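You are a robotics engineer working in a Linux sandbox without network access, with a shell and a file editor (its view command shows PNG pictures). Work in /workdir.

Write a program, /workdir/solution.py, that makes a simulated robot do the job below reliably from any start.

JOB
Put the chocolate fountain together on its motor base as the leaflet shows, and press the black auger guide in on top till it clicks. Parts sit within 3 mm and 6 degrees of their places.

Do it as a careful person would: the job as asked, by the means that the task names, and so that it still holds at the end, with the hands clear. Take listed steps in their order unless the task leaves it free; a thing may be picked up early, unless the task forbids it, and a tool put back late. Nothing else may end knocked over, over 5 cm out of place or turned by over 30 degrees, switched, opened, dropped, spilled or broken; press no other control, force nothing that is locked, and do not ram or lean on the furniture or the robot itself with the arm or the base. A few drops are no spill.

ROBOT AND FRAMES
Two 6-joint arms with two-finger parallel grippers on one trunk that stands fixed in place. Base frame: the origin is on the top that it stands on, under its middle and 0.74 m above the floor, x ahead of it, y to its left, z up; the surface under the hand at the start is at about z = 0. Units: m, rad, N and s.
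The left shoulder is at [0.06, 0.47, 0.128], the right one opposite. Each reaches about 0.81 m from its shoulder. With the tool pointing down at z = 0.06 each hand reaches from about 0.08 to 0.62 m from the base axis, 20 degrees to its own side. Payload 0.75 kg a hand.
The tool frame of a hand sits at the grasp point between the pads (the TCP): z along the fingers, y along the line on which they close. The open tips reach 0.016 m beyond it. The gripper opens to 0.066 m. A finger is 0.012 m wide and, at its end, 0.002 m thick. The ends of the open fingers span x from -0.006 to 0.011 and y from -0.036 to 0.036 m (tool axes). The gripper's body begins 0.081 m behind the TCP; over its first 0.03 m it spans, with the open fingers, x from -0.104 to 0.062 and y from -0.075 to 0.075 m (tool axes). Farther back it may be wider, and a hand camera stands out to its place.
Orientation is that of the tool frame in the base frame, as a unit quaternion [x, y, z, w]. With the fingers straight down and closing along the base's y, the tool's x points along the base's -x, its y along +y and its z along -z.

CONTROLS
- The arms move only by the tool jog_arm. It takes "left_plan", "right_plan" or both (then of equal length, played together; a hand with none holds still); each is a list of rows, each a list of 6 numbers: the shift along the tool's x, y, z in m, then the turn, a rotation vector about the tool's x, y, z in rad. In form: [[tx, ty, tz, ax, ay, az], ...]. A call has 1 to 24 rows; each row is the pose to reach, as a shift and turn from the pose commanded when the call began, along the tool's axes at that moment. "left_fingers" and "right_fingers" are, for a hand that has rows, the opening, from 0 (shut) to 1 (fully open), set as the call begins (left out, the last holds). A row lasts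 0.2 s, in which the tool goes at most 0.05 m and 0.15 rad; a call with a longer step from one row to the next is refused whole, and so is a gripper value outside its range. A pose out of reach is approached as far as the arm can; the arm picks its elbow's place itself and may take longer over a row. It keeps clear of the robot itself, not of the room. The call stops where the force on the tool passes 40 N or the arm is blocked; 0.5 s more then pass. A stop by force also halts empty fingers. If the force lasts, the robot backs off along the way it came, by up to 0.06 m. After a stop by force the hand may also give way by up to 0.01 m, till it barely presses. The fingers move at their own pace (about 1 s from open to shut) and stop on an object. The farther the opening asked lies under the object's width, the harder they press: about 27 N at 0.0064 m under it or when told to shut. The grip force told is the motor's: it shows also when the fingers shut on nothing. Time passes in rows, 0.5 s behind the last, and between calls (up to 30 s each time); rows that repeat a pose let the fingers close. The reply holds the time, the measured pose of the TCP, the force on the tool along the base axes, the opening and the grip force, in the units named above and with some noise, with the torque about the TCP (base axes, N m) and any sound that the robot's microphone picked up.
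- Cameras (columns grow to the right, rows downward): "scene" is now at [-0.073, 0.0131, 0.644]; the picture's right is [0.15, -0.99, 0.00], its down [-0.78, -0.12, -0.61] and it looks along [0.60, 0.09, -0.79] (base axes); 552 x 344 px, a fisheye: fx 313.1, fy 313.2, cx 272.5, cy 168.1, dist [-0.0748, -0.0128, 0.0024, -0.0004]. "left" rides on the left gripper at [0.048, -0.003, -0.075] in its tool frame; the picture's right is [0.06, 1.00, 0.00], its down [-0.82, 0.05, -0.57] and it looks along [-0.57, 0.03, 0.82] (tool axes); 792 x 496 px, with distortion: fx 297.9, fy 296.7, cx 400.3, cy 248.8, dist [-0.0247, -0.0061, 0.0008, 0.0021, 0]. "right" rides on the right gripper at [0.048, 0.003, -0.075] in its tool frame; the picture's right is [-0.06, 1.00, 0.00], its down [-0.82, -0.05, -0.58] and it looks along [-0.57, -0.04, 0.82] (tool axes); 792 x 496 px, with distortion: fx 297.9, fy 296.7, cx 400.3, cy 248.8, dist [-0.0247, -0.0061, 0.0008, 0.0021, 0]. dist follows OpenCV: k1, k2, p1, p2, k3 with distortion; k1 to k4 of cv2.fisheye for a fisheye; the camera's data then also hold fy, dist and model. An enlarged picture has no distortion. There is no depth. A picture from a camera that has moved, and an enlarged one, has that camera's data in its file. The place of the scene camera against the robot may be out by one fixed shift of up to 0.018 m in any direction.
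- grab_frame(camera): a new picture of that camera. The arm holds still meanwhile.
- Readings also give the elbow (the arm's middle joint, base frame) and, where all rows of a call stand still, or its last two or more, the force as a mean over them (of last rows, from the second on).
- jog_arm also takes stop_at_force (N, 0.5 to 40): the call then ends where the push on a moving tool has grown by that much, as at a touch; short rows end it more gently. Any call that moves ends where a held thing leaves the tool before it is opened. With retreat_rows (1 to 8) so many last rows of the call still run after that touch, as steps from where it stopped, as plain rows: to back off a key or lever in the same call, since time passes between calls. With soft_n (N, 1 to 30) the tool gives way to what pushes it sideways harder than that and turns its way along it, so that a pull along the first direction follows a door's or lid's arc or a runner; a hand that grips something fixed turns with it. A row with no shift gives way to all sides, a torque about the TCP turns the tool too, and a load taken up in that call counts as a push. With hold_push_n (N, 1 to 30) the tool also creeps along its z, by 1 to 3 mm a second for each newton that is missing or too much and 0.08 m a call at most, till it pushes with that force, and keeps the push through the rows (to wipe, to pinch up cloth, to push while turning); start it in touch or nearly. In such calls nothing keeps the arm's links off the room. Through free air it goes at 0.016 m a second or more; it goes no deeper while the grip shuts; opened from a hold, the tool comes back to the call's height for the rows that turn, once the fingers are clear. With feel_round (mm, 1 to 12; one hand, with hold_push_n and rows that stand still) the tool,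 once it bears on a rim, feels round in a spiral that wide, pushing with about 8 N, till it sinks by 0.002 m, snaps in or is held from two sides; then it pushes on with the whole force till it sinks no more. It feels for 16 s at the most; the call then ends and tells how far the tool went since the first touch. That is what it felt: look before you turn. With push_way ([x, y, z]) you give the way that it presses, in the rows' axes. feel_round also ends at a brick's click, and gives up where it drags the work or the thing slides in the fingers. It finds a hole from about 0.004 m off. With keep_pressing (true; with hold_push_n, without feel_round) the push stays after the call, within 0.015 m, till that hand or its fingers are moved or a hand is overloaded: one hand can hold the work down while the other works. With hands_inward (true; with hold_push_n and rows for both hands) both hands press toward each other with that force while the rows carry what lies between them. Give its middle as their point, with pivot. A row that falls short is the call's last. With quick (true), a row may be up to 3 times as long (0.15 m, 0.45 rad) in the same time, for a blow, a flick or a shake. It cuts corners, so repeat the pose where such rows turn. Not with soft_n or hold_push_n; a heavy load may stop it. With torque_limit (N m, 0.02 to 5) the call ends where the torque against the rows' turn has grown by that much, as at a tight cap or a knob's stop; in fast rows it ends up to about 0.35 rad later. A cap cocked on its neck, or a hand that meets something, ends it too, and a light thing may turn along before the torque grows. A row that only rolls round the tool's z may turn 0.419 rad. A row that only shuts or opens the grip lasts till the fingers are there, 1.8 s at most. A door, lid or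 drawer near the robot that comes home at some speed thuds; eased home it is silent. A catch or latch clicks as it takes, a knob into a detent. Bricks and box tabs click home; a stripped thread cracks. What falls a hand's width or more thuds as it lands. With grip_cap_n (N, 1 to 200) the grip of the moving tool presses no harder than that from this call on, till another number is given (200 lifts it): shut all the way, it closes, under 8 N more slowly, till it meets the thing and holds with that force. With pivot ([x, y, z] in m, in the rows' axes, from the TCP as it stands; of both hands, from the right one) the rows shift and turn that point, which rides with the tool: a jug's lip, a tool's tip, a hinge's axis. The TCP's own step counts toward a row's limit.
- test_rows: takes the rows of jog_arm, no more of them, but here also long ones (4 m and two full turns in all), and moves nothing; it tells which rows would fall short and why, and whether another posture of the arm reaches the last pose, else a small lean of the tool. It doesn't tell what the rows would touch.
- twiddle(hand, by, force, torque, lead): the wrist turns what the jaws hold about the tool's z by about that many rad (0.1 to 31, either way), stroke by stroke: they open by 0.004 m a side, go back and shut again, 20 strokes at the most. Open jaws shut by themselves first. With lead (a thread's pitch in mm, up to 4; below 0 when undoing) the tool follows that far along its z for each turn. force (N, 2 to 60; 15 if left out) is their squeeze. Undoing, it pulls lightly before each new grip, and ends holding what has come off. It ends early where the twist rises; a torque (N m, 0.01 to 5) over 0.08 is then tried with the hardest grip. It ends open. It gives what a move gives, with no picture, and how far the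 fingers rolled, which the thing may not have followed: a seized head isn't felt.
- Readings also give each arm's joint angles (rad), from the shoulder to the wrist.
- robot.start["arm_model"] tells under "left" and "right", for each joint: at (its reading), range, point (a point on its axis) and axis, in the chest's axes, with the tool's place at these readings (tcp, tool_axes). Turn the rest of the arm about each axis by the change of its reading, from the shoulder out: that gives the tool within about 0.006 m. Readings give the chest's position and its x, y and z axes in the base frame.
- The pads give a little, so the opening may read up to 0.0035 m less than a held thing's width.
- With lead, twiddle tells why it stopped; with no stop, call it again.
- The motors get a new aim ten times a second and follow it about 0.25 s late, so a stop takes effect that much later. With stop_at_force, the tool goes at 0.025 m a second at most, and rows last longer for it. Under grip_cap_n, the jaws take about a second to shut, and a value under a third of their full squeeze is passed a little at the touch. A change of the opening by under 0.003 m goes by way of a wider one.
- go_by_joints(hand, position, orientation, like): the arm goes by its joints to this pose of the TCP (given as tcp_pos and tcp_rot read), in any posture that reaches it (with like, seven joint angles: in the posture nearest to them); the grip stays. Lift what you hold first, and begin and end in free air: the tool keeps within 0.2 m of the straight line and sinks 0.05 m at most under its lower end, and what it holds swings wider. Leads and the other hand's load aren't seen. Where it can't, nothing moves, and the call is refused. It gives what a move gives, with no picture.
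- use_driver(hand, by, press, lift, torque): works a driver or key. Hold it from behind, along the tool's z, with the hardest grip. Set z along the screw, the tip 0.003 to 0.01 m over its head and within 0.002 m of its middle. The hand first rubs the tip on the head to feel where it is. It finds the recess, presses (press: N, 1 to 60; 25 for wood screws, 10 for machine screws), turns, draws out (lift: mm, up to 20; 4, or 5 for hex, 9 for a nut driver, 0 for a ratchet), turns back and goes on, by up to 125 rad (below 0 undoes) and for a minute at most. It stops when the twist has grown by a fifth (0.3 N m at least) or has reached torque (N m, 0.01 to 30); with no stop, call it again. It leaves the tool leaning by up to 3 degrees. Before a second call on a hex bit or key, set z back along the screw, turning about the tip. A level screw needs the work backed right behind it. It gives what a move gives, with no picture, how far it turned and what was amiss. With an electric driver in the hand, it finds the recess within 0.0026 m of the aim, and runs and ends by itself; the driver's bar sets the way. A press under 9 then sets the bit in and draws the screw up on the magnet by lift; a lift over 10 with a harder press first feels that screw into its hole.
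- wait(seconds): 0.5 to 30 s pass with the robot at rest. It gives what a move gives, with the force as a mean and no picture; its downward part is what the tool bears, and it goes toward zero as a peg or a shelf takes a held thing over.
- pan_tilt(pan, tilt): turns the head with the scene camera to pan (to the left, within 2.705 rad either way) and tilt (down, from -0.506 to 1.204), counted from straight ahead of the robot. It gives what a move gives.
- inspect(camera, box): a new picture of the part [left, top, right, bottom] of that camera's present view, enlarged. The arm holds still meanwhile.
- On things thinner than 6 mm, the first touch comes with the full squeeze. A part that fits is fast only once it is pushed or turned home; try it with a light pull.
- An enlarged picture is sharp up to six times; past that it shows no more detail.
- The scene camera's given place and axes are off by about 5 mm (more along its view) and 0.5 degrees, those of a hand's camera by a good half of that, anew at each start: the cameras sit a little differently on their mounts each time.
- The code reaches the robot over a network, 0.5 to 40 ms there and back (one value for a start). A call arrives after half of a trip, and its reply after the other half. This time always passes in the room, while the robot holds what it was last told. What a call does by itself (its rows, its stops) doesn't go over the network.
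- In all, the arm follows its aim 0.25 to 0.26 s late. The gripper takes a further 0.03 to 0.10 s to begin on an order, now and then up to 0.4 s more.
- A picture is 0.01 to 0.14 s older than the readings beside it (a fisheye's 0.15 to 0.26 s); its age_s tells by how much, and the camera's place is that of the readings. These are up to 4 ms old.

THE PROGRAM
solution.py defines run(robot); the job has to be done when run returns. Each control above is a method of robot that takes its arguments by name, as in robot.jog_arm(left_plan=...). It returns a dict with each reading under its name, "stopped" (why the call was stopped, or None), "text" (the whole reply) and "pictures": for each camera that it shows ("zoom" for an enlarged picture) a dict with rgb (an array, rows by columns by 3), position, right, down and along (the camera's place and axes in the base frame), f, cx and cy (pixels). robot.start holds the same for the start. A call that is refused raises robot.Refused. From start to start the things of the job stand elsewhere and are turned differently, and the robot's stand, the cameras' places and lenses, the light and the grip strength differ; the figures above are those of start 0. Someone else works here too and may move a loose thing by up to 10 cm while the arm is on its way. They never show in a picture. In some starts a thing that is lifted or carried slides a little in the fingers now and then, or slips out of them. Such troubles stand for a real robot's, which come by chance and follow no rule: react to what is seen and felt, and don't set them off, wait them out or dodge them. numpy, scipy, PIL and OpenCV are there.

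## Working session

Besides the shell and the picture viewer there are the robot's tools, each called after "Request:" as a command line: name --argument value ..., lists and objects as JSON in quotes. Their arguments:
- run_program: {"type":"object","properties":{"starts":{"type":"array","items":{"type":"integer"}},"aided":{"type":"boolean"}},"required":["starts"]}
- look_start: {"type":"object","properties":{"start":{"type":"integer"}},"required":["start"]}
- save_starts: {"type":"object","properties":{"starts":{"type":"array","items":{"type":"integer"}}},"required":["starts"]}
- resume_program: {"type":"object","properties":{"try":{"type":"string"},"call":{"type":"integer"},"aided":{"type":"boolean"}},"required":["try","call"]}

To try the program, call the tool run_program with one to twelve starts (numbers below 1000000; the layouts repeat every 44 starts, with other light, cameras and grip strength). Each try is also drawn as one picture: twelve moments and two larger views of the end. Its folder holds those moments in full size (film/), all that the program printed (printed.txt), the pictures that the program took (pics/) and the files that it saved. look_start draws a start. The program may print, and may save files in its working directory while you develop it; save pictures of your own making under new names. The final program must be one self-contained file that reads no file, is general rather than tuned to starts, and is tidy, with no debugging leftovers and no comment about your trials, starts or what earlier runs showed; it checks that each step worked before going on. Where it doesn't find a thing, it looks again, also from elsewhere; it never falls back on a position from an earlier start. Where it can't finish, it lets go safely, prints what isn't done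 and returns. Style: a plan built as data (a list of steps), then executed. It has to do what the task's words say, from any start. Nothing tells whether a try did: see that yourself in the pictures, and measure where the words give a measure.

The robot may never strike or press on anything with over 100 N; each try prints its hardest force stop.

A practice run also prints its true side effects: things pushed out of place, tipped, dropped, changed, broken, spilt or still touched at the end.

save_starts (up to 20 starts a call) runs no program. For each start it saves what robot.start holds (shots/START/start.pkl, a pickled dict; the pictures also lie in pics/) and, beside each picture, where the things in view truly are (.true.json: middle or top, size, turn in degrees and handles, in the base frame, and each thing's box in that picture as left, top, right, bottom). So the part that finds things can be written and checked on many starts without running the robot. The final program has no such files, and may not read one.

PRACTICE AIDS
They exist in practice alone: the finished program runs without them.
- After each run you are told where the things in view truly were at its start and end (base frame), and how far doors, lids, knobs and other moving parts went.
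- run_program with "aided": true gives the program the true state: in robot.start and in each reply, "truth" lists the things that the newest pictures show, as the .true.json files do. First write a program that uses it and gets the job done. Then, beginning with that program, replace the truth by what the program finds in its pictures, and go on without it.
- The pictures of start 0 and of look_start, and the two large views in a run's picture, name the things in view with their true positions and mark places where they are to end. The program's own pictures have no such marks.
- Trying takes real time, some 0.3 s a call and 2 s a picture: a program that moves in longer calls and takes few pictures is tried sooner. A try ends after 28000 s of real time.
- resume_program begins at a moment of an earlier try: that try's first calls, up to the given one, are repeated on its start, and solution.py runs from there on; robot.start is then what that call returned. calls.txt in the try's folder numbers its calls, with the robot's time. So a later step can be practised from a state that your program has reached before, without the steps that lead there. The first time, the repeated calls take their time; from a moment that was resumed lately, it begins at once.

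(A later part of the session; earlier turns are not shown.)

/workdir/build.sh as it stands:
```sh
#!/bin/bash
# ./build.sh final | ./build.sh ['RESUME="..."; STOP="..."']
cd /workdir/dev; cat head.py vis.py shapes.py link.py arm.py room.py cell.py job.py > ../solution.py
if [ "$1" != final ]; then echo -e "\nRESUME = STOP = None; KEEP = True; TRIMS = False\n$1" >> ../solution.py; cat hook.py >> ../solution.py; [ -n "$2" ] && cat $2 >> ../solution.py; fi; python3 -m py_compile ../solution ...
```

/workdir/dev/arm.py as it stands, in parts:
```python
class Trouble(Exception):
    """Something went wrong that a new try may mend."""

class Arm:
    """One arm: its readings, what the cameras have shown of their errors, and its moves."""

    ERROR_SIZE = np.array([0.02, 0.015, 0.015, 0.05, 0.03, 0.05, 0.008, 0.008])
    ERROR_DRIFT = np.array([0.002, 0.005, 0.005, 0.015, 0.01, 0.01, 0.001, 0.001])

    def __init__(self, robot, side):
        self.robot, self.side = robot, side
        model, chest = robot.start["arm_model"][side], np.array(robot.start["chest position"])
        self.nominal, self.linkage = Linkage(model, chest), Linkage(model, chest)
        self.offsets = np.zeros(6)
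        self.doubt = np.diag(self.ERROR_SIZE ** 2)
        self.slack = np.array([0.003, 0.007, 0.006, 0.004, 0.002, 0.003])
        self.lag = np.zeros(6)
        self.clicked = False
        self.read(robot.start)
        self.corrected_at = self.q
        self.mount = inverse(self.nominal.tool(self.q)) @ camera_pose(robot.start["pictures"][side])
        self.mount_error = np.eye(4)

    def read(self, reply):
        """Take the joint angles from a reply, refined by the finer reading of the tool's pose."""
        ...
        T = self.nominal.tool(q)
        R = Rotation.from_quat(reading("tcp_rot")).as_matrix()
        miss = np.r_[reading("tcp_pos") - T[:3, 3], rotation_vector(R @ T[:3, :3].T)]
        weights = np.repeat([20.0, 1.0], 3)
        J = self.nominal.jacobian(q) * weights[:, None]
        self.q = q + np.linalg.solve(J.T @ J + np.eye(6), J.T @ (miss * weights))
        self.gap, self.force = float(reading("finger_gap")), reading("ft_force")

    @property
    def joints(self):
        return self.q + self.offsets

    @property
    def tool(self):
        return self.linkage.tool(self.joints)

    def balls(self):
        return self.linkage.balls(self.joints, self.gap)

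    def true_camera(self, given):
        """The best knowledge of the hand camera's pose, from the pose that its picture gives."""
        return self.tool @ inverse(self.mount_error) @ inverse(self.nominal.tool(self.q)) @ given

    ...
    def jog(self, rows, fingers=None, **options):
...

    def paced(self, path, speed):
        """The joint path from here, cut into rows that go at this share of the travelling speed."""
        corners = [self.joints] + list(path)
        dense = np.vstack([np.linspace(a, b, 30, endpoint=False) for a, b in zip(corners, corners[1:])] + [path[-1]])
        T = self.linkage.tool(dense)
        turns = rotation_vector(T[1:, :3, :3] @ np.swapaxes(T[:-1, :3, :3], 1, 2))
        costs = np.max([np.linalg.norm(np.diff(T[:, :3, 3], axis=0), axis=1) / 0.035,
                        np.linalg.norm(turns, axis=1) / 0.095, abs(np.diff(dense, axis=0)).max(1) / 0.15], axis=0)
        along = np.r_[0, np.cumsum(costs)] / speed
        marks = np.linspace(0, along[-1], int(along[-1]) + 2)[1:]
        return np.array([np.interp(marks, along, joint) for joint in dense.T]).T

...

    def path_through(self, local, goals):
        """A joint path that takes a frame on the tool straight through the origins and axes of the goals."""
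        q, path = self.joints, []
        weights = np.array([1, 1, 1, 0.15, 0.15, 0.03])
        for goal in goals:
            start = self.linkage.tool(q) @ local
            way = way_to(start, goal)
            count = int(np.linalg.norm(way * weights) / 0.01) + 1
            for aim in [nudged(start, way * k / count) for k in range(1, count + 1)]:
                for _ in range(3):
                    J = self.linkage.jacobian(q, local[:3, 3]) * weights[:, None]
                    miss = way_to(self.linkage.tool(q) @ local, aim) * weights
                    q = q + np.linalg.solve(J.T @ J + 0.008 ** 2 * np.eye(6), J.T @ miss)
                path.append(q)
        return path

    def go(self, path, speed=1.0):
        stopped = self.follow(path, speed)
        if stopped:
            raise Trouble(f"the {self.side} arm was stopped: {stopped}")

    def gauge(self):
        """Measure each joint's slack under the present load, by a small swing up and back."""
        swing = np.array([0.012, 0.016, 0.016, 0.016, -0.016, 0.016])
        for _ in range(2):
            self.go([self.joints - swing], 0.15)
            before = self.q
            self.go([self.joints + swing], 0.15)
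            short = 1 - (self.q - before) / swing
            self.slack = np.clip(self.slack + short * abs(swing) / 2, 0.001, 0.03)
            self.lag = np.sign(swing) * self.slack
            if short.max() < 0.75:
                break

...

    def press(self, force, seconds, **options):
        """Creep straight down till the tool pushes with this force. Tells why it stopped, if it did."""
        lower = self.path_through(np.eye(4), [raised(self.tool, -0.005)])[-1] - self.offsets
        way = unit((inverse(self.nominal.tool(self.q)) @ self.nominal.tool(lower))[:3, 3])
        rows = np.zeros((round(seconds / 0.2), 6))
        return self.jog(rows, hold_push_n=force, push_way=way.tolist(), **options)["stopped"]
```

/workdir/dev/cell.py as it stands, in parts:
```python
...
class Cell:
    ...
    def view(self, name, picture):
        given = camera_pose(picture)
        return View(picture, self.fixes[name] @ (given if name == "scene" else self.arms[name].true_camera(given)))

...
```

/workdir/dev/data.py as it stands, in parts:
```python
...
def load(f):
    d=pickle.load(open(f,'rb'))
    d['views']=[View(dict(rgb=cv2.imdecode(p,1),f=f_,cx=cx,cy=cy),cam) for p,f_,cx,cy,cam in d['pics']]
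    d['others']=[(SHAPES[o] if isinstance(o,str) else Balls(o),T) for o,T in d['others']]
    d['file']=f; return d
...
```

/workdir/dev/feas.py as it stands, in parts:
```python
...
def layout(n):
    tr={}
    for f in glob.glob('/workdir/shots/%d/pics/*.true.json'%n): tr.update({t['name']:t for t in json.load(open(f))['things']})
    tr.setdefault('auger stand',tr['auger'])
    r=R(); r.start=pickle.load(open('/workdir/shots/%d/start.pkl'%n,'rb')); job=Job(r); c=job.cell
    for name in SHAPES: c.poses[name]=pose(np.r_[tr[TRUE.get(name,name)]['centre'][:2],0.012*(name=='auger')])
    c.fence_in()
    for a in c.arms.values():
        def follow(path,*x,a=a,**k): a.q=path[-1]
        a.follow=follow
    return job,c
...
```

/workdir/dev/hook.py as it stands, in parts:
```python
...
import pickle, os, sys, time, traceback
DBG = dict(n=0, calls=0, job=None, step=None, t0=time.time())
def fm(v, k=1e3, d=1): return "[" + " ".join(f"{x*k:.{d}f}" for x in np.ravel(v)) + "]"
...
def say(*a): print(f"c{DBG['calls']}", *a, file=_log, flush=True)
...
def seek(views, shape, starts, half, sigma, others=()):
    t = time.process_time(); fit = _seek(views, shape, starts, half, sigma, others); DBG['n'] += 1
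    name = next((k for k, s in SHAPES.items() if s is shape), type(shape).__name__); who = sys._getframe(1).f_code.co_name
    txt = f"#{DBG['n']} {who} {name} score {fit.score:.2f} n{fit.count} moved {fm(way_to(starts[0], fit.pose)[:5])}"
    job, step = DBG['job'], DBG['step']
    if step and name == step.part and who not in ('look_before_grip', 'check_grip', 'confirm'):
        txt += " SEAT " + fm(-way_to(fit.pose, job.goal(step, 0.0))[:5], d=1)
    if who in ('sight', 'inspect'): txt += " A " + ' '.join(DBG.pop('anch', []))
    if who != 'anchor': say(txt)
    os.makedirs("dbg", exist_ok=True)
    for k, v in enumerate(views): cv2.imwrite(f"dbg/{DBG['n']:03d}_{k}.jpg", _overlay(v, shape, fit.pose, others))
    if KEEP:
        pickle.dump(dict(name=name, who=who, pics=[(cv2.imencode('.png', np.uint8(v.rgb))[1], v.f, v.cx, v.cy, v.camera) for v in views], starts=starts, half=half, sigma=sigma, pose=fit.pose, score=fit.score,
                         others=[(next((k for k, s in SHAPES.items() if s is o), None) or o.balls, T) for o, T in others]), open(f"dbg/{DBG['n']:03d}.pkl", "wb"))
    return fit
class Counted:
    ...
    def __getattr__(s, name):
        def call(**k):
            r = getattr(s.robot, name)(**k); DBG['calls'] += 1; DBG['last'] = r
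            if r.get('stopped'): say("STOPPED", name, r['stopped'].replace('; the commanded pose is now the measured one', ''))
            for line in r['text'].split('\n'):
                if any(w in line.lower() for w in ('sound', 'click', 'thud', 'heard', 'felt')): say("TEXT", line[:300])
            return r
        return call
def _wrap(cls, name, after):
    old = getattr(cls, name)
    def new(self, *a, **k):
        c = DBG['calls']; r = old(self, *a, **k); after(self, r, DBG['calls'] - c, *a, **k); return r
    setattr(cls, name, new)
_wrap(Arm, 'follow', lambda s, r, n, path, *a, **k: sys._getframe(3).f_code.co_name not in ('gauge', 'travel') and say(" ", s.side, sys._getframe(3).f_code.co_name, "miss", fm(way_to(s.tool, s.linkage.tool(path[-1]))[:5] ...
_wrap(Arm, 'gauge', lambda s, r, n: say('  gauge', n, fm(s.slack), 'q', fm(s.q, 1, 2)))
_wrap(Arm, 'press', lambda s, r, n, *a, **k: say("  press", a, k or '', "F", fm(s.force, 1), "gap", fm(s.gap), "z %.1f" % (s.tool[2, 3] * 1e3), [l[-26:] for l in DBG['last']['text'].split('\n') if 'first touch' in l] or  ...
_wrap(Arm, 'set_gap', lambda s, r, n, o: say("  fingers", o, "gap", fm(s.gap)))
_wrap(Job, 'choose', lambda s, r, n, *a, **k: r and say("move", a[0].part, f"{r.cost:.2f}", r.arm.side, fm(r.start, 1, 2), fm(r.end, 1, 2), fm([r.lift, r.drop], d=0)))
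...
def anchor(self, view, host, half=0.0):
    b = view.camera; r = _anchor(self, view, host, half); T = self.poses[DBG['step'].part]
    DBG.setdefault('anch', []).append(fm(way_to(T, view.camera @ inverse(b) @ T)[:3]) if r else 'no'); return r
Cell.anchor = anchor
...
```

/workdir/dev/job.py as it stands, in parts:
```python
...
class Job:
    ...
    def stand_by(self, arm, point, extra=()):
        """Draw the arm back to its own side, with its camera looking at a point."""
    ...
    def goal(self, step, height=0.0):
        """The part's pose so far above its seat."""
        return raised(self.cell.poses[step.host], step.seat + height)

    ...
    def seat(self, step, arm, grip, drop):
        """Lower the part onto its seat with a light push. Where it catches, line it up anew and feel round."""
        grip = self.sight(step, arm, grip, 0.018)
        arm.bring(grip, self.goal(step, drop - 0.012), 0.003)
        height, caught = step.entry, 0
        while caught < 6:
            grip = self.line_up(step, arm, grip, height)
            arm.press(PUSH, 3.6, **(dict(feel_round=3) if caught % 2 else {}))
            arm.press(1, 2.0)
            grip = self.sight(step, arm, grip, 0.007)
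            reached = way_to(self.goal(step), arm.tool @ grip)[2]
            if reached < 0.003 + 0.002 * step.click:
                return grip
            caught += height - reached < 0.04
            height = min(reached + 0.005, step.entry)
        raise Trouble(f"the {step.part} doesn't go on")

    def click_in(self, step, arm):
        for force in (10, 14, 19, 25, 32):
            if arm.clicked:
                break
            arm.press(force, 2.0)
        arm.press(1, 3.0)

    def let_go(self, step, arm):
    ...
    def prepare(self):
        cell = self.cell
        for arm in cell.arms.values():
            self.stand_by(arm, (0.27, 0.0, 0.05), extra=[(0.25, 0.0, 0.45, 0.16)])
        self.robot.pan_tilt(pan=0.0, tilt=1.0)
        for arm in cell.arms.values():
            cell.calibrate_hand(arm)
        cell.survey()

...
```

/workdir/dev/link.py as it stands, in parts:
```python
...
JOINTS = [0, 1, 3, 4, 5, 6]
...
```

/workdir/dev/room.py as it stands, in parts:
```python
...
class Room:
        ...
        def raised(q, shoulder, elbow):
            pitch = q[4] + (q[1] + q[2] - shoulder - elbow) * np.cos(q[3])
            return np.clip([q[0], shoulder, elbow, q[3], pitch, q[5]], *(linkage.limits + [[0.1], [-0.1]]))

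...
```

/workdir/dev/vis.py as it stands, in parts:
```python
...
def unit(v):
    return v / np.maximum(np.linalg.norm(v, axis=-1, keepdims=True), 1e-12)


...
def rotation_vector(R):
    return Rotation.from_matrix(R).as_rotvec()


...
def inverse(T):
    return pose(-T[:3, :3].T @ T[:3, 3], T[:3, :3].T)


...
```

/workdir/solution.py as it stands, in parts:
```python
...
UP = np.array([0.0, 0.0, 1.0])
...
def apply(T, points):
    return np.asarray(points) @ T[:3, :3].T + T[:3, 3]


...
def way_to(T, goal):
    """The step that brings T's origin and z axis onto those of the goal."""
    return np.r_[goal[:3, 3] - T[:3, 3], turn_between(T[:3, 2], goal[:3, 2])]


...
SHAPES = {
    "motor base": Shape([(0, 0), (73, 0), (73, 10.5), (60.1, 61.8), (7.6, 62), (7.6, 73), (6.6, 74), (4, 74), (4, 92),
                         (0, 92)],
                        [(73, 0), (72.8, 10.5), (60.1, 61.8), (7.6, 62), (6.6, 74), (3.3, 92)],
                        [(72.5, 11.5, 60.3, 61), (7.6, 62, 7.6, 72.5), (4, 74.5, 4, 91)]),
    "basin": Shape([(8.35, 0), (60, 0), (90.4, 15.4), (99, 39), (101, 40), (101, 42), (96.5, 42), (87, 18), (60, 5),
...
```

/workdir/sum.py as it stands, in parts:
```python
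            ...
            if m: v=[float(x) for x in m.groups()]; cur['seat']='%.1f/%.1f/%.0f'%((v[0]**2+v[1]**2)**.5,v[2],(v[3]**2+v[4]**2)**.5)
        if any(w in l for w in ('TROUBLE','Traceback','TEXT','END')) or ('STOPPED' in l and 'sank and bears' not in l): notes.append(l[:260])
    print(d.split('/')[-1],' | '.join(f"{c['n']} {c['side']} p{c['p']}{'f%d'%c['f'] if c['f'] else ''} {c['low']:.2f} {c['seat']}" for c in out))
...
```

```bash
cd /workdir
python3 - <<'EOF'
import re
p='/workdir/dev/arm.py'; s=open(p).read()
s=s.replace('''        self.read(robot.start)
        self.corrected_at = self.q
''','''        self.read(robot.start)
        self.aim = self.corrected_at = self.q
''')
old=s[s.index('    def paced(self'):s.index('    def path_through')]
new='''    def aim_at(self, q):
        """Give the motors a known aim close to where they are."""
        T, like = self.nominal.tool(q), np.zeros(7)
        like[JOINTS] = q * self.nominal.signs
        self.read(self.robot.go_by_joints(hand=self.side, position=T[:3, 3].tolist(), like=like.tolist(),
                                          orientation=Rotation.from_matrix(T[:3, :3]).as_quat().tolist()))
        self.aim, self.lag = q, np.zeros(6)

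    def strides(self, path):
        """The length of each leg of a joint path, in rows at travelling speed."""
        T = self.linkage.tool(path)
        turns = rotation_vector(T[1:, :3, :3] @ np.swapaxes(T[:-1, :3, :3], 1, 2))
        return np.max([np.linalg.norm(np.diff(T[:, :3, 3], axis=0), axis=1) / 0.035,
                       np.linalg.norm(turns, axis=1) / 0.095, abs(np.diff(path, axis=0)).max(1) / 0.15], axis=0)

    def paced(self, path, speed):
        """The joint path from here, cut into rows that go at this share of the travelling speed."""
        dense = divided([self.joints, *path], [30] * len(path))
        along = np.r_[0, np.cumsum(self.strides(dense))] / speed
        marks = np.linspace(0, along[-1], int(along[-1]) + 2)[1:]
        return np.array([np.interp(marks, along, joint) for joint in dense.T]).T

    def go(self, path, speed=1.0):
        """Go along a joint path, taking up the slack of each joint that turns back."""
        aims, last, lead = [self.aim], self.joints, self.lead
        for q in self.paced(path, speed):
            moving = abs(q - last) > 2e-4
            self.lag, last = np.where(moving, np.sign(q - last) * self.slack, self.lag), np.where(moving, q, last)
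            aims.append(q - self.offsets + lead + self.lag)
        aims += [aims[-1]] * (1 + min(2, len(aims) // 3))
        aims = divided(aims, (self.strides(np.array(aims)) / 1.3).astype(int) + 1)
        poses = self.nominal.tool(aims)
        for first in range(0, len(poses) - 1, 24):
            rows = inverse(poses[first]) @ poses[first + 1:first + 25]
            stopped = self.jog(np.c_[rows[:, :3, 3], rotation_vector(rows[:, :3, :3])])["stopped"]
            self.aim = aims[first + len(rows)]
            if stopped:
                self.aim_at(self.q + lead)
                raise Trouble(f"the {self.side} arm was stopped: {stopped}")

'''
s=s.replace(old,new)
old=s[s.index('    def go(self, path, speed=1.0):\n        stopped = self.follow'):s.index('    def gauge')]
s=s.replace(old,'')
s=s.replace('''    @property
    def tool(self):''','''    @property
    def lead(self):
        """How far the motors' aim has to lie above the arm to bear its weight."""
        return self.aim - self.q - self.lag

    @property
    def tool(self):''')
old=s[s.index('    def press(self'):]
new='''    def press(self, force, seconds, **options):
        """Creep straight down till the tool pushes with this force, then ease off."""
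        lower = self.path_through(np.eye(4), [raised(self.tool, -0.005)])[-1] - self.joints + self.aim
        way = unit((inverse(self.nominal.tool(self.aim)) @ self.nominal.tool(lower))[:3, 3])
        lead = self.lead
        self.jog(np.zeros((round(seconds / 0.2), 6)), hold_push_n=force, push_way=way.tolist(), **options)
        self.aim_at(self.q + lead)
'''
s=s.replace(old,new)
s=s.replace('''class Arm:''','''def divided(corners, counts):
    """A joint path with each of its legs cut into so many pieces."""
    legs = [np.linspace(a, b, count, endpoint=False) for a, b, count in zip(corners, corners[1:], counts)]
    return np.vstack(legs + [corners[-1]])


class Arm:''')
s=s.replace('''        swing = np.array([0.012, 0.016, 0.016, 0.016, -0.016, 0.016])
''','''        swing = np.array([0.012, 0.016, 0.016, 0.016, -0.016, 0.016])
        self.aim_at(self.aim)
''')
open(p,'w').write(s)
p='/workdir/dev/job.py'; s=open(p).read()
s=s.replace("            arm.press(1, 2.0)\n","").replace("        arm.press(1, 3.0)\n","")
s=s.replace('''        for arm in cell.arms.values():
            self.stand_by(arm, (0.27''','''        for arm in cell.arms.values():
            arm.aim_at(arm.q)
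            self.stand_by(arm, (0.27''')
open(p,'w').write(s)
EOF
sed -n '/def gauge/,/def land/p' dev/arm.py; python3 - <<'EOF'
import pickle,glob
import numpy as np
for n in range(30):
    s=pickle.load(open('/workdir/shots/%d/start.pkl'%n,'rb')); print(n, s['left_tcp_pos'], s['right_tcp_pos'], end=' | ')
print([k for k in s])
import json
print(json.load(open(glob.glob('/workdir/shots/3/pics/*scene.true.json')[0])))
EOF
```

```text
    def gauge(self):
        """Measure each joint's slack under the present load, by a small swing up and back."""
        swing = np.array([0.012, 0.016, 0.016, 0.016, -0.016, 0.016])
        self.aim_at(self.aim)
        for _ in range(2):
            self.go([self.joints - swing], 0.15)
            before = self.q
            self.go([self.joints + swing], 0.15)
            short = 1 - (self.q - before) / swing
            self.slack = np.clip(self.slack + short * abs(swing) / 2, 0.001, 0.03)
            self.lag = np.sign(swing) * self.slack
            if short.max() < 0.75:
                break

    def land(self, local, goal):
0 [0.3162, 0.2751, 0.3271] [0.2861, -0.0218, 0.2301] | 1 [0.2911, 0.302, 0.3449] [0.3949, -0.4697, 0.2022] | 2 [0.3342, 0.1123, 0.232] [0.3121, -0.164, 0.2328] | 3 [0.2872, 0.0149, 0.2304] [0.3857, -0.281, 0.2328] | 4 [0.3299, 0.1272, 0.2602] [0.3139, -0.16, 0.232] | 5 [0.346, 0.0686, 0.2302] [0.333, -0.2526, 0.2719] | 6 [0.2704, 0.3202, 0.3292] [0.2857, -0.0205, 0.2309] | 7 [0.3941, 0.4702, 0.2015] [0.3474, -0.4578, 0.3174] | 8 [0.2873, 0.3048, 0.3194] [0.3491, -0.0376, 0.2302] | 9 [0.3197, 0.1496, 0.233] [0.2783, -0.0717, 0.2757] | 10 [0.3484, 0.2318, 0.233] [0.3501, -0.0369, 0.2307] | 11 [0.3259, 0.1365, 0.263] [0.2729, -0.0907, 0.2685] | 12 [0.3472, 0.061, 0.2312] [0.2913, -0.2002, 0.2794] | 13 [0.3526, 0.2243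, 0.2331] [0.2847, -0.0413, 0.2609] | 14 [0.3172, 0.1556, 0.2328] [0.337, -0.1019, 0.2317] | 15 [0.3753, 0.3311, 0.2326] [0.2863, -0.0185, 0.2305] | 16 [0.339, 0.0976, 0.2545] [0.2698, -0.1017, 0.2856] | 17 [0.3422, 0.0834, 0.2315] [0.3038, -0.1805, 0.2584] | 18 [0.32, 0.1503, 0.233] [0.3945, -0.4719, 0.2259] | 19 [0.3371, 0.104, 0.2306] [0.395, -0.4717, 0.2262] | 20 [0.3335, 0.1152, 0.2317] [0.3764, -0.2551, 0.2331] | 21 [0.3418, 0.0855, 0.2298] [0.2959, -0.1935, 0.2651] | 22 [0.2749, 0.2238, 0.3248] [0.3945, -0.4685, 0.2021] | 23 [0.329, 0.1271, 0.231] [0.3228, -0.1434, 0.2749] | 24 [0.3277, 0.1307, 0.2324] [0.2731, -0.0905, 0.2775] | 25 [0.3169, 0.2735, 0.2615] [0.2865, -0.0127, 0.2314] | 26 [0.3136, 0.1632, 0.2325] [0.3344, -0.1081, 0.2321] | 27 [0.3461, 0.0691, 0.2302] [0.2906, -0.2006, 0.2692] | 28 [0.3447, 0.074, 0.2303] [0.3449, -0.2347, 0.2323] | 29 [0.3423, 0.0854, 0.2304] [0.3506, -0.2276, 0.2328] | ['stopped', 'text', 'time', 'left_tcp_pos', 'left_tcp_rot', 'left_ft_force', 'left_torque', 'left_finger_gap', 'left_gripper_force', 'left_joint angles', 'left_elbow', 'right_tcp_pos', 'right_tcp_rot', 'right_ft_force', 'right_torque', 'right_finger_gap', 'right_gripper_force', 'right_joint angles', 'right_elbow', 'chest position', 'chest axes', 'head pan, tilt', 'pictures', 'arm_model']
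{'time_s': 0.0, 'things': [{'name': 'fountain motor base', 'centre': [0.223, 0.036, 0.046], 'size': [0.146, 0.146, 0.092], 'yaw': 176.0, 'tilt': 0, 'foot_top_z': [0.0, 0.092], 'box': [175, 251, 243, 320]}, {'name': 'fountain basin', 'centre': [0.383, 0.26, 0.021], 'size': [0.202, 0.202, 0.042], 'yaw': -87.0, 'tilt': 0, 'foot_top_z': [0.0, 0.042], 'box': [79, 204, 155, 282]}, {'name': 'auger', 'centre': [0.164, 0.197, 0.083], 'size': [0.029, 0.029, 0.142], 'yaw': -112.0, 'tilt': 0, 'foot_top_z': [0.012, 0.154], 'box': [120, 297, 153, 324]}, {'name': 'fountain column', 'centre': [0.381, 0.01, 0.074], 'size': [0.056, 0.056, 0.148], 'yaw': -124.0, 'tilt': 0, 'foot_top_z': [0.0, 0.148], 'box': [192, 187, 221, 240]}, {'name': 'large tier', 'centre': [0.497, -0.316, 0.017], 'size': [0.144, 0.144, 0.033], 'yaw': -11.0, 'tilt': 0, 'foot_top_z': [0.0, 0.033], 'box': [291, 155, 339, 192]}, {'name': 'medium tier', 'centre': [0.413, -0.122, 0.017], 'size': [0.116, 0.116, 0.033], 'yaw': -94.0, 'tilt': 0, 'foot_top_z': [0.0, 0.033], 'box': [235, 193, 280, 229]}, {'name': 'small tier', 'centre': [0.272, -0.251, 0.017], 'size': [0.09, 0.09, 0.033], 'yaw': 114.0, 'tilt': 0, 'foot_top_z': [0.0, 0.033], 'box': [304, 225, 342, 259]}, {'name': 'crown', 'centre': [0.041, -0.138, 0.011], 'size': [0.058, 0.058, 0.021], 'yaw': 175.0, 'tilt': 0, 'foot_top_z': [0.0, 0.021], 'box': [295, 327, 326, 354]}, {'name': 'auger guide', 'centre': [0.269, -0.122, 0.017], 'size': [0.034, 0.033, 0.034], 'yaw': -78.0, 'tilt': 0, 'foot_top_z': [0.0, 0.034], 'box': [264, 248, 279, 262]}, {'name': 'purple tea tin', 'centre': [0.345, -0.44, 0.03], 'size': [0.047, 0.047, 0.06], 'yaw': -65.0, 'tilt': 0, 'foot_top_z': [0.0, 0.06], 'box': [367, 181, 389, 209]}, {'name': 'green tea tin', 'centre': [0.435, -0.44, 0.03], 'size':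 [0.047, 0.047, 0.06], 'yaw': -92.0, 'tilt': 0, 'foot_top_z': [0.0, 0.06], 'box': [353, 160, 374, 186]}, {'name': 'auger stand', 'centre': [0.164, 0.197, 0.015], 'size': [0.07, 0.07, 0.029], 'yaw': -112.0, 'tilt': 0, 'foot_top_z': [0.0, 0.029], 'box': [130, 303, 166, 338]}, {'name': 'red tea tin', 'centre': [0.345, -0.525, 0.03], 'size': [0.047, 0.047, 0.06], 'yaw': -74.0, 'tilt': 0, 'foot_top_z': [0.0, 0.06], 'box': [391, 175, 413, 201]}, {'name': 'yellow tea tin', 'centre': [0.435, -0.525, 0.03], 'size': [0.047, 0.047, 0.06], 'yaw': -101.0, 'tilt': 0, 'foot_top_z': [0.0, 0.06], 'box': [377, 153, 396, 179]}, {'name': 'leaflet', 'centre': [0.619, 0.01, 0.133], 'size': [0.42, 0.193, 0.265], 'yaw': -90.0, 'tilt': 0, 'foot_top_z': [0.0, 0.265], 'box': [107, 69, 274, 206]}, {'name': 'tea scoop', 'centre': [0.245, -0.53, 0.009], 'size': [0.15, 0.03, 0.018], 'yaw': -90.0, 'tilt': 0, 'foot_top_z': [0.0, 0.018], 'box': [396, 206, 440, 230]}]}
```

```bash
cd /workdir; cat dev/lib.py; python3 - <<'EOF'
p='/workdir/dev/hook.py'; s=open(p).read()
s=s.replace('''        txt += " SEAT " + fm(-way_to(fit.pose, job.goal(step, 0.0))[:5], d=1)
''','''        txt += " SEAT " + fm(-way_to(fit.pose, job.goal(step, 0.0))[:5], d=1)
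        a, b = (DBG['truth'].get(TRUE.get(k, k)) for k in (step.part, step.host))
        if a and b:
            mid = apply(fit.pose, UP * shape.height / 2) - apply(job.cell.poses[step.host], UP * SHAPES[step.host].height / 2)
            txt += " ERR " + fm(mid - (np.array(a['centre']) - b['centre'])) + f" tilt {a['tilt']}"
''')
s=s.replace("DBG = dict(n=0,","TRUE = {'motor base': 'fountain motor base', 'basin': 'fountain basin', 'column': 'fountain column'}\nDBG = dict(truth={}, n=0,")
s=s.replace('''DBG['last'] = r
''','''DBG['last'] = r
            for t in r.get('truth') or []:
                old = DBG['truth'].get(t['name']); DBG['truth'][t['name']] = t; job = DBG['job']
                mine = job and job.held and TRUE.get(job.held[0].part, job.held[0].part) == t['name']
                if old and not mine and (np.linalg.norm(np.subtract(old['centre'], t['centre'])) > 0.004 or abs(old['tilt'] - t['tilt']) > 3): say("MOVED", t['name'], old['centre'], t['centre'], 'tilt', t['tilt'])
''')
s=s.replace("others=[(next(","truth=DBG['truth'], poses=job and job.cell.poses, tower=job and job.cell.tower, raw=DBG.pop('raw', None), others=[(next(")
s=s.replace("_wrap(Arm, 'follow', lambda s, r, n, path, *a, **k: sys._getframe(3).f_code.co_name not in ('gauge', 'travel') and say(\" \", s.side, sys._getframe(3).f_code.co_name,","_wrap(Arm, 'go', lambda s, r, n, path, *a, **k: sys._getframe(2).f_code.co_name not in ('gauge',) and say(\" \", s.side, sys._getframe(2).f_code.co_name,")
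s=s.replace("fm(s.slack), 'q', fm(s.q, 1, 2)))","fm(s.slack), 'q', fm(s.q, 1, 2), 'lead', fm(s.lead)))\n_aim_at = Arm.aim_at\ndef aim_at(self, q):\n    b, F, t = self.tool, self.force, DBG.get('last', {}).get('time', 0); _aim_at(self, q); say('  aim_at', sys._getframe(1).f_code.co_name, 'moved', fm(way_to(b, self.tool)[:3]), 'F', fm(F, 1), fm(self.force, 1), 'dt %.1f' % (DBG['last']['time'] - t))\nArm.aim_at = aim_at")
s=s.replace(", [l[-26:] for l in DBG['last']['text'].split('\\n') if 'first touch' in l] or ''))","))")
s=s.replace("DBG.setdefault('anch', [])","who = sys._getframe(2).f_code.co_name; DBG.setdefault('anch', [])")
s=s.replace("    if who in ('sight', 'inspect'): txt","    if who in ('sight', 'inspect'): txt")
open(p,'w').write(s)
p='/workdir/dev/job.py'; s=open(p).read()
s=s.replace("arm.aim_at(arm.q)","arm.aim_at(arm.q - (0, 0.015, 0.01, 0, 0, 0))")
open(p,'w').write(s)
EOF
sed -i 's/def follow(path,\*x,a=a,\*\*k): a.q=path\[-1\]/def go(path,*x,a=a,**k): a.q=path[-1]/; s/a.follow=follow/a.go=go/' dev/feas.py; ./build.sh ''; grep -n "Refused" solution.py | head
```

```text
import os
for f in ('head','vis','shapes','link','arm','room','cell','job','tools'):
    exec(open('/workdir/dev/%s.py'%f).read())
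1443:    def __init__(s, robot): s.robot = robot; s.start = robot.start; s.Refused = robot.Refused
```

```bash
cd /workdir; python3 - <<'EOF'
p='/workdir/dev/hook.py'; s=open(p).read()
s=s.replace("raw=DBG.pop('raw', None)","raw=[getattr(v, 'raw', v.camera) for v in views]")
s=s.replace("    b = view.camera; r = _anchor","    b = view.raw = view.camera; r = _anchor")
s=s.replace("who = sys._getframe(2).f_code.co_name; DBG.setdefault","DBG.setdefault")
open(p,'w').write(s)
p='/workdir/sum.py'; s=open(p).read()
s=s.replace("('TROUBLE','Traceback','TEXT','END')","('TROUBLE','Traceback','TEXT','END','MOVED')")
open(p,'w').write(s)
EOF
./build.sh ''; df -h /workdir | tail -1; du -sh runs; nproc
```

```text
/dev/vda        252G  3.0G   79G   4% /
1.6G	runs
2
```

Request:
run_program --starts '[2,5,7,8]' --aided true

```text
start 2: the program ran to its end; ended at 634 s after 553 calls; force stops 0; side effects: none; picture: runs/020_start2/film.png
truly, at the start (base frame, m): fountain motor base middle [0.37, 0.057, 0.046], turned 84.0 degrees; fountain basin middle [0.405, 0.26, 0.021], turned -90.0 degrees; auger middle [0.116, 0.252, 0.083], turned -111.0 degrees; fountain column middle [0.141, 0.023, 0.074], turned 159.0 degrees; large tier middle [0.402, -0.285, 0.017], turned -103.0 degrees; medium tier middle [0.413, -0.104, 0.017], turned -90.0 degrees; small tier middle [0.133, -0.301, 0.017], turned 97.0 degrees; crown middle [0.248, -0.166, 0.011], turned -164.0 degrees; auger guide middle [0.228, 0.014, 0.017], turned 66.0 degrees; leaflet middle [0.617, -0.006, 0.133], turned -90.0 degrees; purple tea tin middle [0.345, -0.44, 0.03], turned -65.0 degrees; auger stand middle [0.116, 0.252, 0.015], turned -111.0 degrees; green tea tin middle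 [0.435, -0.44, 0.03], turned -92.0 degrees; red tea tin middle [0.345, -0.525, 0.03], turned -74.0 degrees; yellow tea tin middle [0.435, -0.525, 0.03], turned -101.0 degrees; tea scoop middle [0.245, -0.53, 0.009], turned -90.0 degrees
truly, at the end (base frame, m): fountain motor base middle [0.37, 0.057, 0.046], turned 84.0 degrees; fountain basin middle [0.37, 0.057, 0.083], turned -108.0 degrees; fountain column middle [0.369, 0.057, 0.14], turned -177.0 degrees; large tier middle [0.369, 0.057, 0.124], turned -70.0 degrees; medium tier middle [0.369, 0.057, 0.15], turned -76.0 degrees; small tier middle [0.369, 0.057, 0.176], turned -16.0 degrees; crown middle [0.369, 0.057, 0.211], turned -143.0 degrees; auger guide middle [0.369, 0.057, 0.223], turned 37.0 degrees; purple tea tin middle [0.345, -0.44, 0.03], turned -65.0 degrees; green tea tin middle [0.435, -0.44, 0.03], turned -92.0 degrees; red tea tin middle [0.345, -0.525, 0.03], turned -74.0 degrees; yellow tea tin middle [0.435, -0.525, 0.03], turned -101.0 degrees; tea scoop middle [0.245, -0.53, 0.009], turned -90.0 degrees; auger stand middle [0.117, 0.25, 0.015], turned -111.0 degrees; blue tea tin middle [0.345, -0.61, 0.03], turned -83.0 degrees; black tea tin middle [0.435, -0.61, 0.03], turned -110.0 degrees
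the auger guide isn't where it was
the auger guide isn't where it was

start 5: the program ran to its end; ended at 596 s after 514 calls; force stops 0; side effects: none; picture: runs/020_start5/film.png
truly, at the start (base frame, m): fountain motor base middle [0.262, 0.054, 0.046], turned -89.0 degrees; fountain basin middle [0.342, 0.279, 0.021], turned -87.0 degrees; auger middle [0.121, 0.247, 0.083], turned -91.0 degrees; fountain column middle [0.012, 0.099, 0.074], turned 150.0 degrees; large tier middle [0.364, -0.262, 0.017], turned -89.0 degrees; medium tier middle [0.374, -0.108, 0.017], turned -90.0 degrees; small tier middle [0.216, -0.277, 0.017], turned 95.0 degrees; crown middle [0.073, -0.156, 0.011], turned 18.0 degrees; auger guide middle [0.178, -0.18, 0.017], turned -149.0 degrees; leaflet middle [0.569, 0.01, 0.133], turned -90.0 degrees; purple tea tin middle [0.295, -0.44, 0.03], turned -65.0 degrees; green tea tin middle [0.385, -0.44, 0.03], turned -92.0 degrees; auger stand middle [0.122, 0.247, 0.015], turned -91.0 degrees; red tea tin middle [0.295, -0.525, 0.03], turned -74.0 degrees; yellow tea tin middle [0.385, -0.525, 0.03], turned -101.0 degrees; tea scoop middle [0.195, -0.53, 0.009], turned -90.0 degrees
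truly, at the end (base frame, m): fountain motor base middle [0.262, 0.054, 0.046], turned -89.0 degrees; fountain basin middle [0.263, 0.054, 0.083], turned -122.0 degrees; fountain column middle [0.263, 0.054, 0.14], turned 150.0 degrees; large tier middle [0.263, 0.054, 0.124], turned -53.0 degrees; medium tier middle [0.263, 0.054, 0.15], turned -70.0 degrees; small tier middle [0.262, 0.054, 0.176], turned -156.0 degrees; crown middle [0.263, 0.054, 0.211], turned 64.0 degrees; auger guide middle [0.263, 0.054, 0.223], turned -132.0 degrees; purple tea tin middle [0.295, -0.44, 0.03], turned -65.0 degrees; green tea tin middle [0.385, -0.44, 0.03], turned -92.0 degrees; red tea tin middle [0.295, -0.525, 0.03], turned -74.0 degrees; yellow tea tin middle [0.385, -0.525, 0.03], turned -101.0 degrees; auger stand middle [0.121, 0.247, 0.015], turned -91.0 degrees; tea scoop middle [0.195, -0.53, 0.009], turned -90.0 degrees; blue tea tin middle [0.295, -0.61, 0.03], turned -83.0 degrees; black tea tin middle [0.385, -0.61, 0.03], turned -110.0 degrees

start 7: the program ran to its end; ended at 573 s after 519 calls; force stops 0; side effects: none; picture: runs/020_start7/film.png
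truly, at the start (base frame, m): fountain motor base middle [0.183, -0.067, 0.046], turned -163.0 degrees; fountain basin middle [0.381, 0.229, 0.021], turned -91.0 degrees; auger middle [0.177, 0.242, 0.083], turned -57.0 degrees; fountain column middle [0.186, 0.117, 0.074], turned -132.0 degrees; large tier middle [0.409, -0.3, 0.017], turned 104.0 degrees; medium tier middle [0.441, -0.107, 0.017], turned -82.0 degrees; small tier middle [0.176, -0.337, 0.017], turned -1.0 degrees; crown middle [0.047, -0.156, 0.011], turned -88.0 degrees; auger guide middle [0.227, -0.236, 0.017], turned 101.0 degrees; purple tea tin middle [0.345, -0.44, 0.03], turned -65.0 degrees; red tea tin middle [0.345, -0.525, 0.03], turned -74.0 degrees; green tea tin middle [0.435, -0.44, 0.03], turned -92.0 degrees; yellow tea tin middle [0.435, -0.525, 0.03], turned -101.0 degrees; blue tea tin middle [0.345, -0.61, 0.03], turned -83.0 degrees; tea scoop middle [0.245, -0.53, 0.009], turned -90.0 degrees; black tea tin middle [0.435, -0.61, 0.03], turned -110.0 degrees
truly, at the end (base frame, m): fountain motor base middle [0.183, -0.067, 0.046], turned -163.0 degrees; fountain basin middle [0.184, -0.067, 0.083], turned -132.0 degrees; fountain column middle [0.184, -0.066, 0.14], turned -139.0 degrees; large tier middle [0.185, -0.067, 0.124], turned 151.0 degrees; medium tier middle [0.184, -0.067, 0.15], turned -52.0 degrees; small tier middle [0.185, -0.067, 0.176], turned -7.0 degrees; crown middle [0.184, -0.066, 0.211], turned 167.0 degrees; auger guide middle [0.184, -0.066, 0.223], turned 119.0 degrees; purple tea tin middle [0.345, -0.44, 0.03], turned -65.0 degrees; red tea tin middle [0.345, -0.525, 0.03], turned -74.0 degrees; green tea tin middle [0.435, -0.44,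 0.03], turned -92.0 degrees; tea scoop middle [0.245, -0.53, 0.009], turned -90.0 degrees; auger stand middle [0.177, 0.242, 0.015], turned -57.0 degrees; yellow tea tin middle [0.435, -0.525, 0.03], turned -101.0 degrees; blue tea tin middle [0.345, -0.61, 0.03], turned -83.0 degrees; black tea tin middle [0.435, -0.61, 0.03], turned -110.0 degrees

start 8: the program ran to its end; ended at 590 s after 515 calls; force stops 0; side effects: none; picture: runs/020_start8/film.png
truly, at the start (base frame, m): fountain motor base middle [0.063, 0.178, 0.046], turned 99.0 degrees; fountain basin middle [0.334, 0.347, 0.021], turned 86.0 degrees; auger middle [0.132, 0.33, 0.083], turned -80.0 degrees; fountain column middle [0.376, 0.076, 0.074], turned -113.0 degrees; large tier middle [0.369, -0.234, 0.017], turned -77.0 degrees; medium tier middle [0.383, -0.064, 0.017], turned -96.0 degrees; small tier middle [0.238, -0.052, 0.017], turned -41.0 degrees; crown middle [0.199, -0.181, 0.011], turned -6.0 degrees; auger guide middle [0.12, -0.025, 0.017], turned 103.0 degrees; leaflet middle [0.569, 0.06, 0.133], turned -90.0 degrees; auger stand middle [0.132, 0.33, 0.015], turned -80.0 degrees; green tea tin middle [0.385, -0.39, 0.03], turned -92.0 degrees; purple tea tin middle [0.295, -0.39, 0.03], turned -65.0 degrees
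truly, at the end (base frame, m): fountain motor base middle [0.063, 0.178, 0.046], turned 99.0 degrees; fountain basin middle [0.063, 0.178, 0.083], turned 23.0 degrees; auger middle [0.063, 0.178, 0.145], turned 125.0 degrees; fountain column middle [0.063, 0.177, 0.14], turned -151.0 degrees; large tier middle [0.063, 0.177, 0.124], turned -7.0 degrees; medium tier middle [0.063, 0.177, 0.15], turned -37.0 degrees; small tier middle [0.063, 0.178, 0.176], turned -59.0 degrees; crown middle [0.062, 0.177, 0.211], turned -107.0 degrees; auger guide middle [0.063, 0.177, 0.223], turned 80.0 degrees; purple tea tin middle [0.295, -0.39, 0.03], turned -65.0 degrees; auger stand middle [0.131, 0.329, 0.015], turned -80.0 degrees; green tea tin middle [0.385, -0.39, 0.03], turned -92.0 degrees; red tea tin middle [0.295, -0.475, 0.03], turned -74.0 degrees; yellow tea tin middle [0.385, -0.475, 0.03], turned -101.0 degrees; tea scoop middle [0.195, -0.48, 0.009], turned -90.0 degrees; blue tea tin middle [0.295, -0.56, 0.03], turned -83.0 degrees
the right hand's camera doesn't see the tower
```

```bash
cd /workdir; ./sum.py 020
```

```text
020_start2 basin L p1 0.48 0.8/-0.6/7 | auger R p1 0.45 0.6/0.2/3 | colum L p3 0.36 0.9/-0.2/2 | large R p2f1 0.49 0.7/-0.5/4 | mediu R p1 0.53 0.4/0.1/2 | small R p1 0.46 0.3/0.1/4 | crown L p1 0.55 0.4/-0.1/2 | guide L p0 0.42  | guide L p0 0.42  | guide L p1 0.42 0.4/0.3/5
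      c475 TROUBLE the auger guide isn't where it was
      c496 TROUBLE the auger guide isn't where it was
      c545 TEXT heard: snap
      c553 END real 1191s
020_start5 basin L p2f1 0.47 0.3/-0.6/6 | auger R p1 0.46 0.7/0.3/1 | colum L p3f2 0.31 1.2/-0.4/5 | large R p1 0.58 0.3/-0.2/3 | mediu R p1 0.66 0.5/0.1/2 | small R p1 0.62 0.3/0.2/1 | crown L p1 0.61 0.1/-0.1/2 | guide L p1 0.56 0.3/0.2/4
      c205 MOVED auger [0.262, 0.054, 0.145] [0.264, 0.047, 0.145] tilt 6
      c207 MOVED auger [0.264, 0.047, 0.145] [0.263, 0.051, 0.145] tilt 3
      c231 MOVED auger [0.262, 0.056, 0.146] [0.263, 0.051, 0.145] tilt 2
      c504 MOVED small tier [0.266, 0.048, 0.177] [0.267, 0.044, 0.178] tilt 5
      c504 MOVED crown [0.267, 0.047, 0.212] [0.268, 0.041, 0.212] tilt 5
      c506 MOVED small tier [0.266, 0.044, 0.177] [0.268, 0.04, 0.178] tilt 8
      c506 MOVED crown [0.268, 0.042, 0.212] [0.27, 0.036, 0.213] tilt 8
      c506 TEXT heard: snap
      c508 MOVED auger [0.266, 0.046, 0.146] [0.263, 0.053, 0.145] tilt 0
      c508 MOVED fountain column [0.267, 0.045, 0.143] [0.263, 0.054, 0.14] tilt 0
      c508 MOVED large tier [0.266, 0.047, 0.127] [0.263, 0.054, 0.124] tilt 0
      c508 MOVED medium tier [0.268, 0.044, 0.152] [0.263, 0.054, 0.15] tilt 0
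      c508 MOVED small tier [0.269, 0.04, 0.178] [0.262, 0.054, 0.176] tilt 0
      c508 MOVED crown [0.271, 0.036, 0.213] [0.263, 0.054, 0.211] tilt 0
      c514 END real 1157s
020_start7 basin L p1 0.53 0.9/0.2/7 | auger L p1 0.52 0.2/-0.1/2 | colum R p3 0.37 1.0/-0.3/2 | large R p1 0.65 0.1/0.1/10 | mediu R p1 0.49 0.8/-0.1/9 | small R p1 0.60 0.2/0.1/5 | crown R p1 0.66 0.3/-0.1/4 | guide R p1 0.49 0.3/0.2/4
      c511 TEXT heard: snap
      c519 END real 1054s
020_start8 basin L p1 0.52 0.4/-0.4/7 | auger L p3f1 0.50 0.4/0.1/2 | colum L p3 0.48 0.4/-0.5/6 | large R p1 0.58 0.7/-0.8/6 | mediu L p1 0.68 0.3/0.1/1 | small L p1 0.65 0.7/0.0/3 | crown L p0 1.00  | crown L p1 0.58 0.7/-0.2/7 | guide L p1 0.54 0.1/0.4/11
      c400 TROUBLE the right hand's camera doesn't see the tower
      c420 MOVED crown [0.199, -0.181, 0.011] [0.203, -0.18, 0.011] tilt 0
      c507 TEXT heard: snap
      c515 END real 1118s
```

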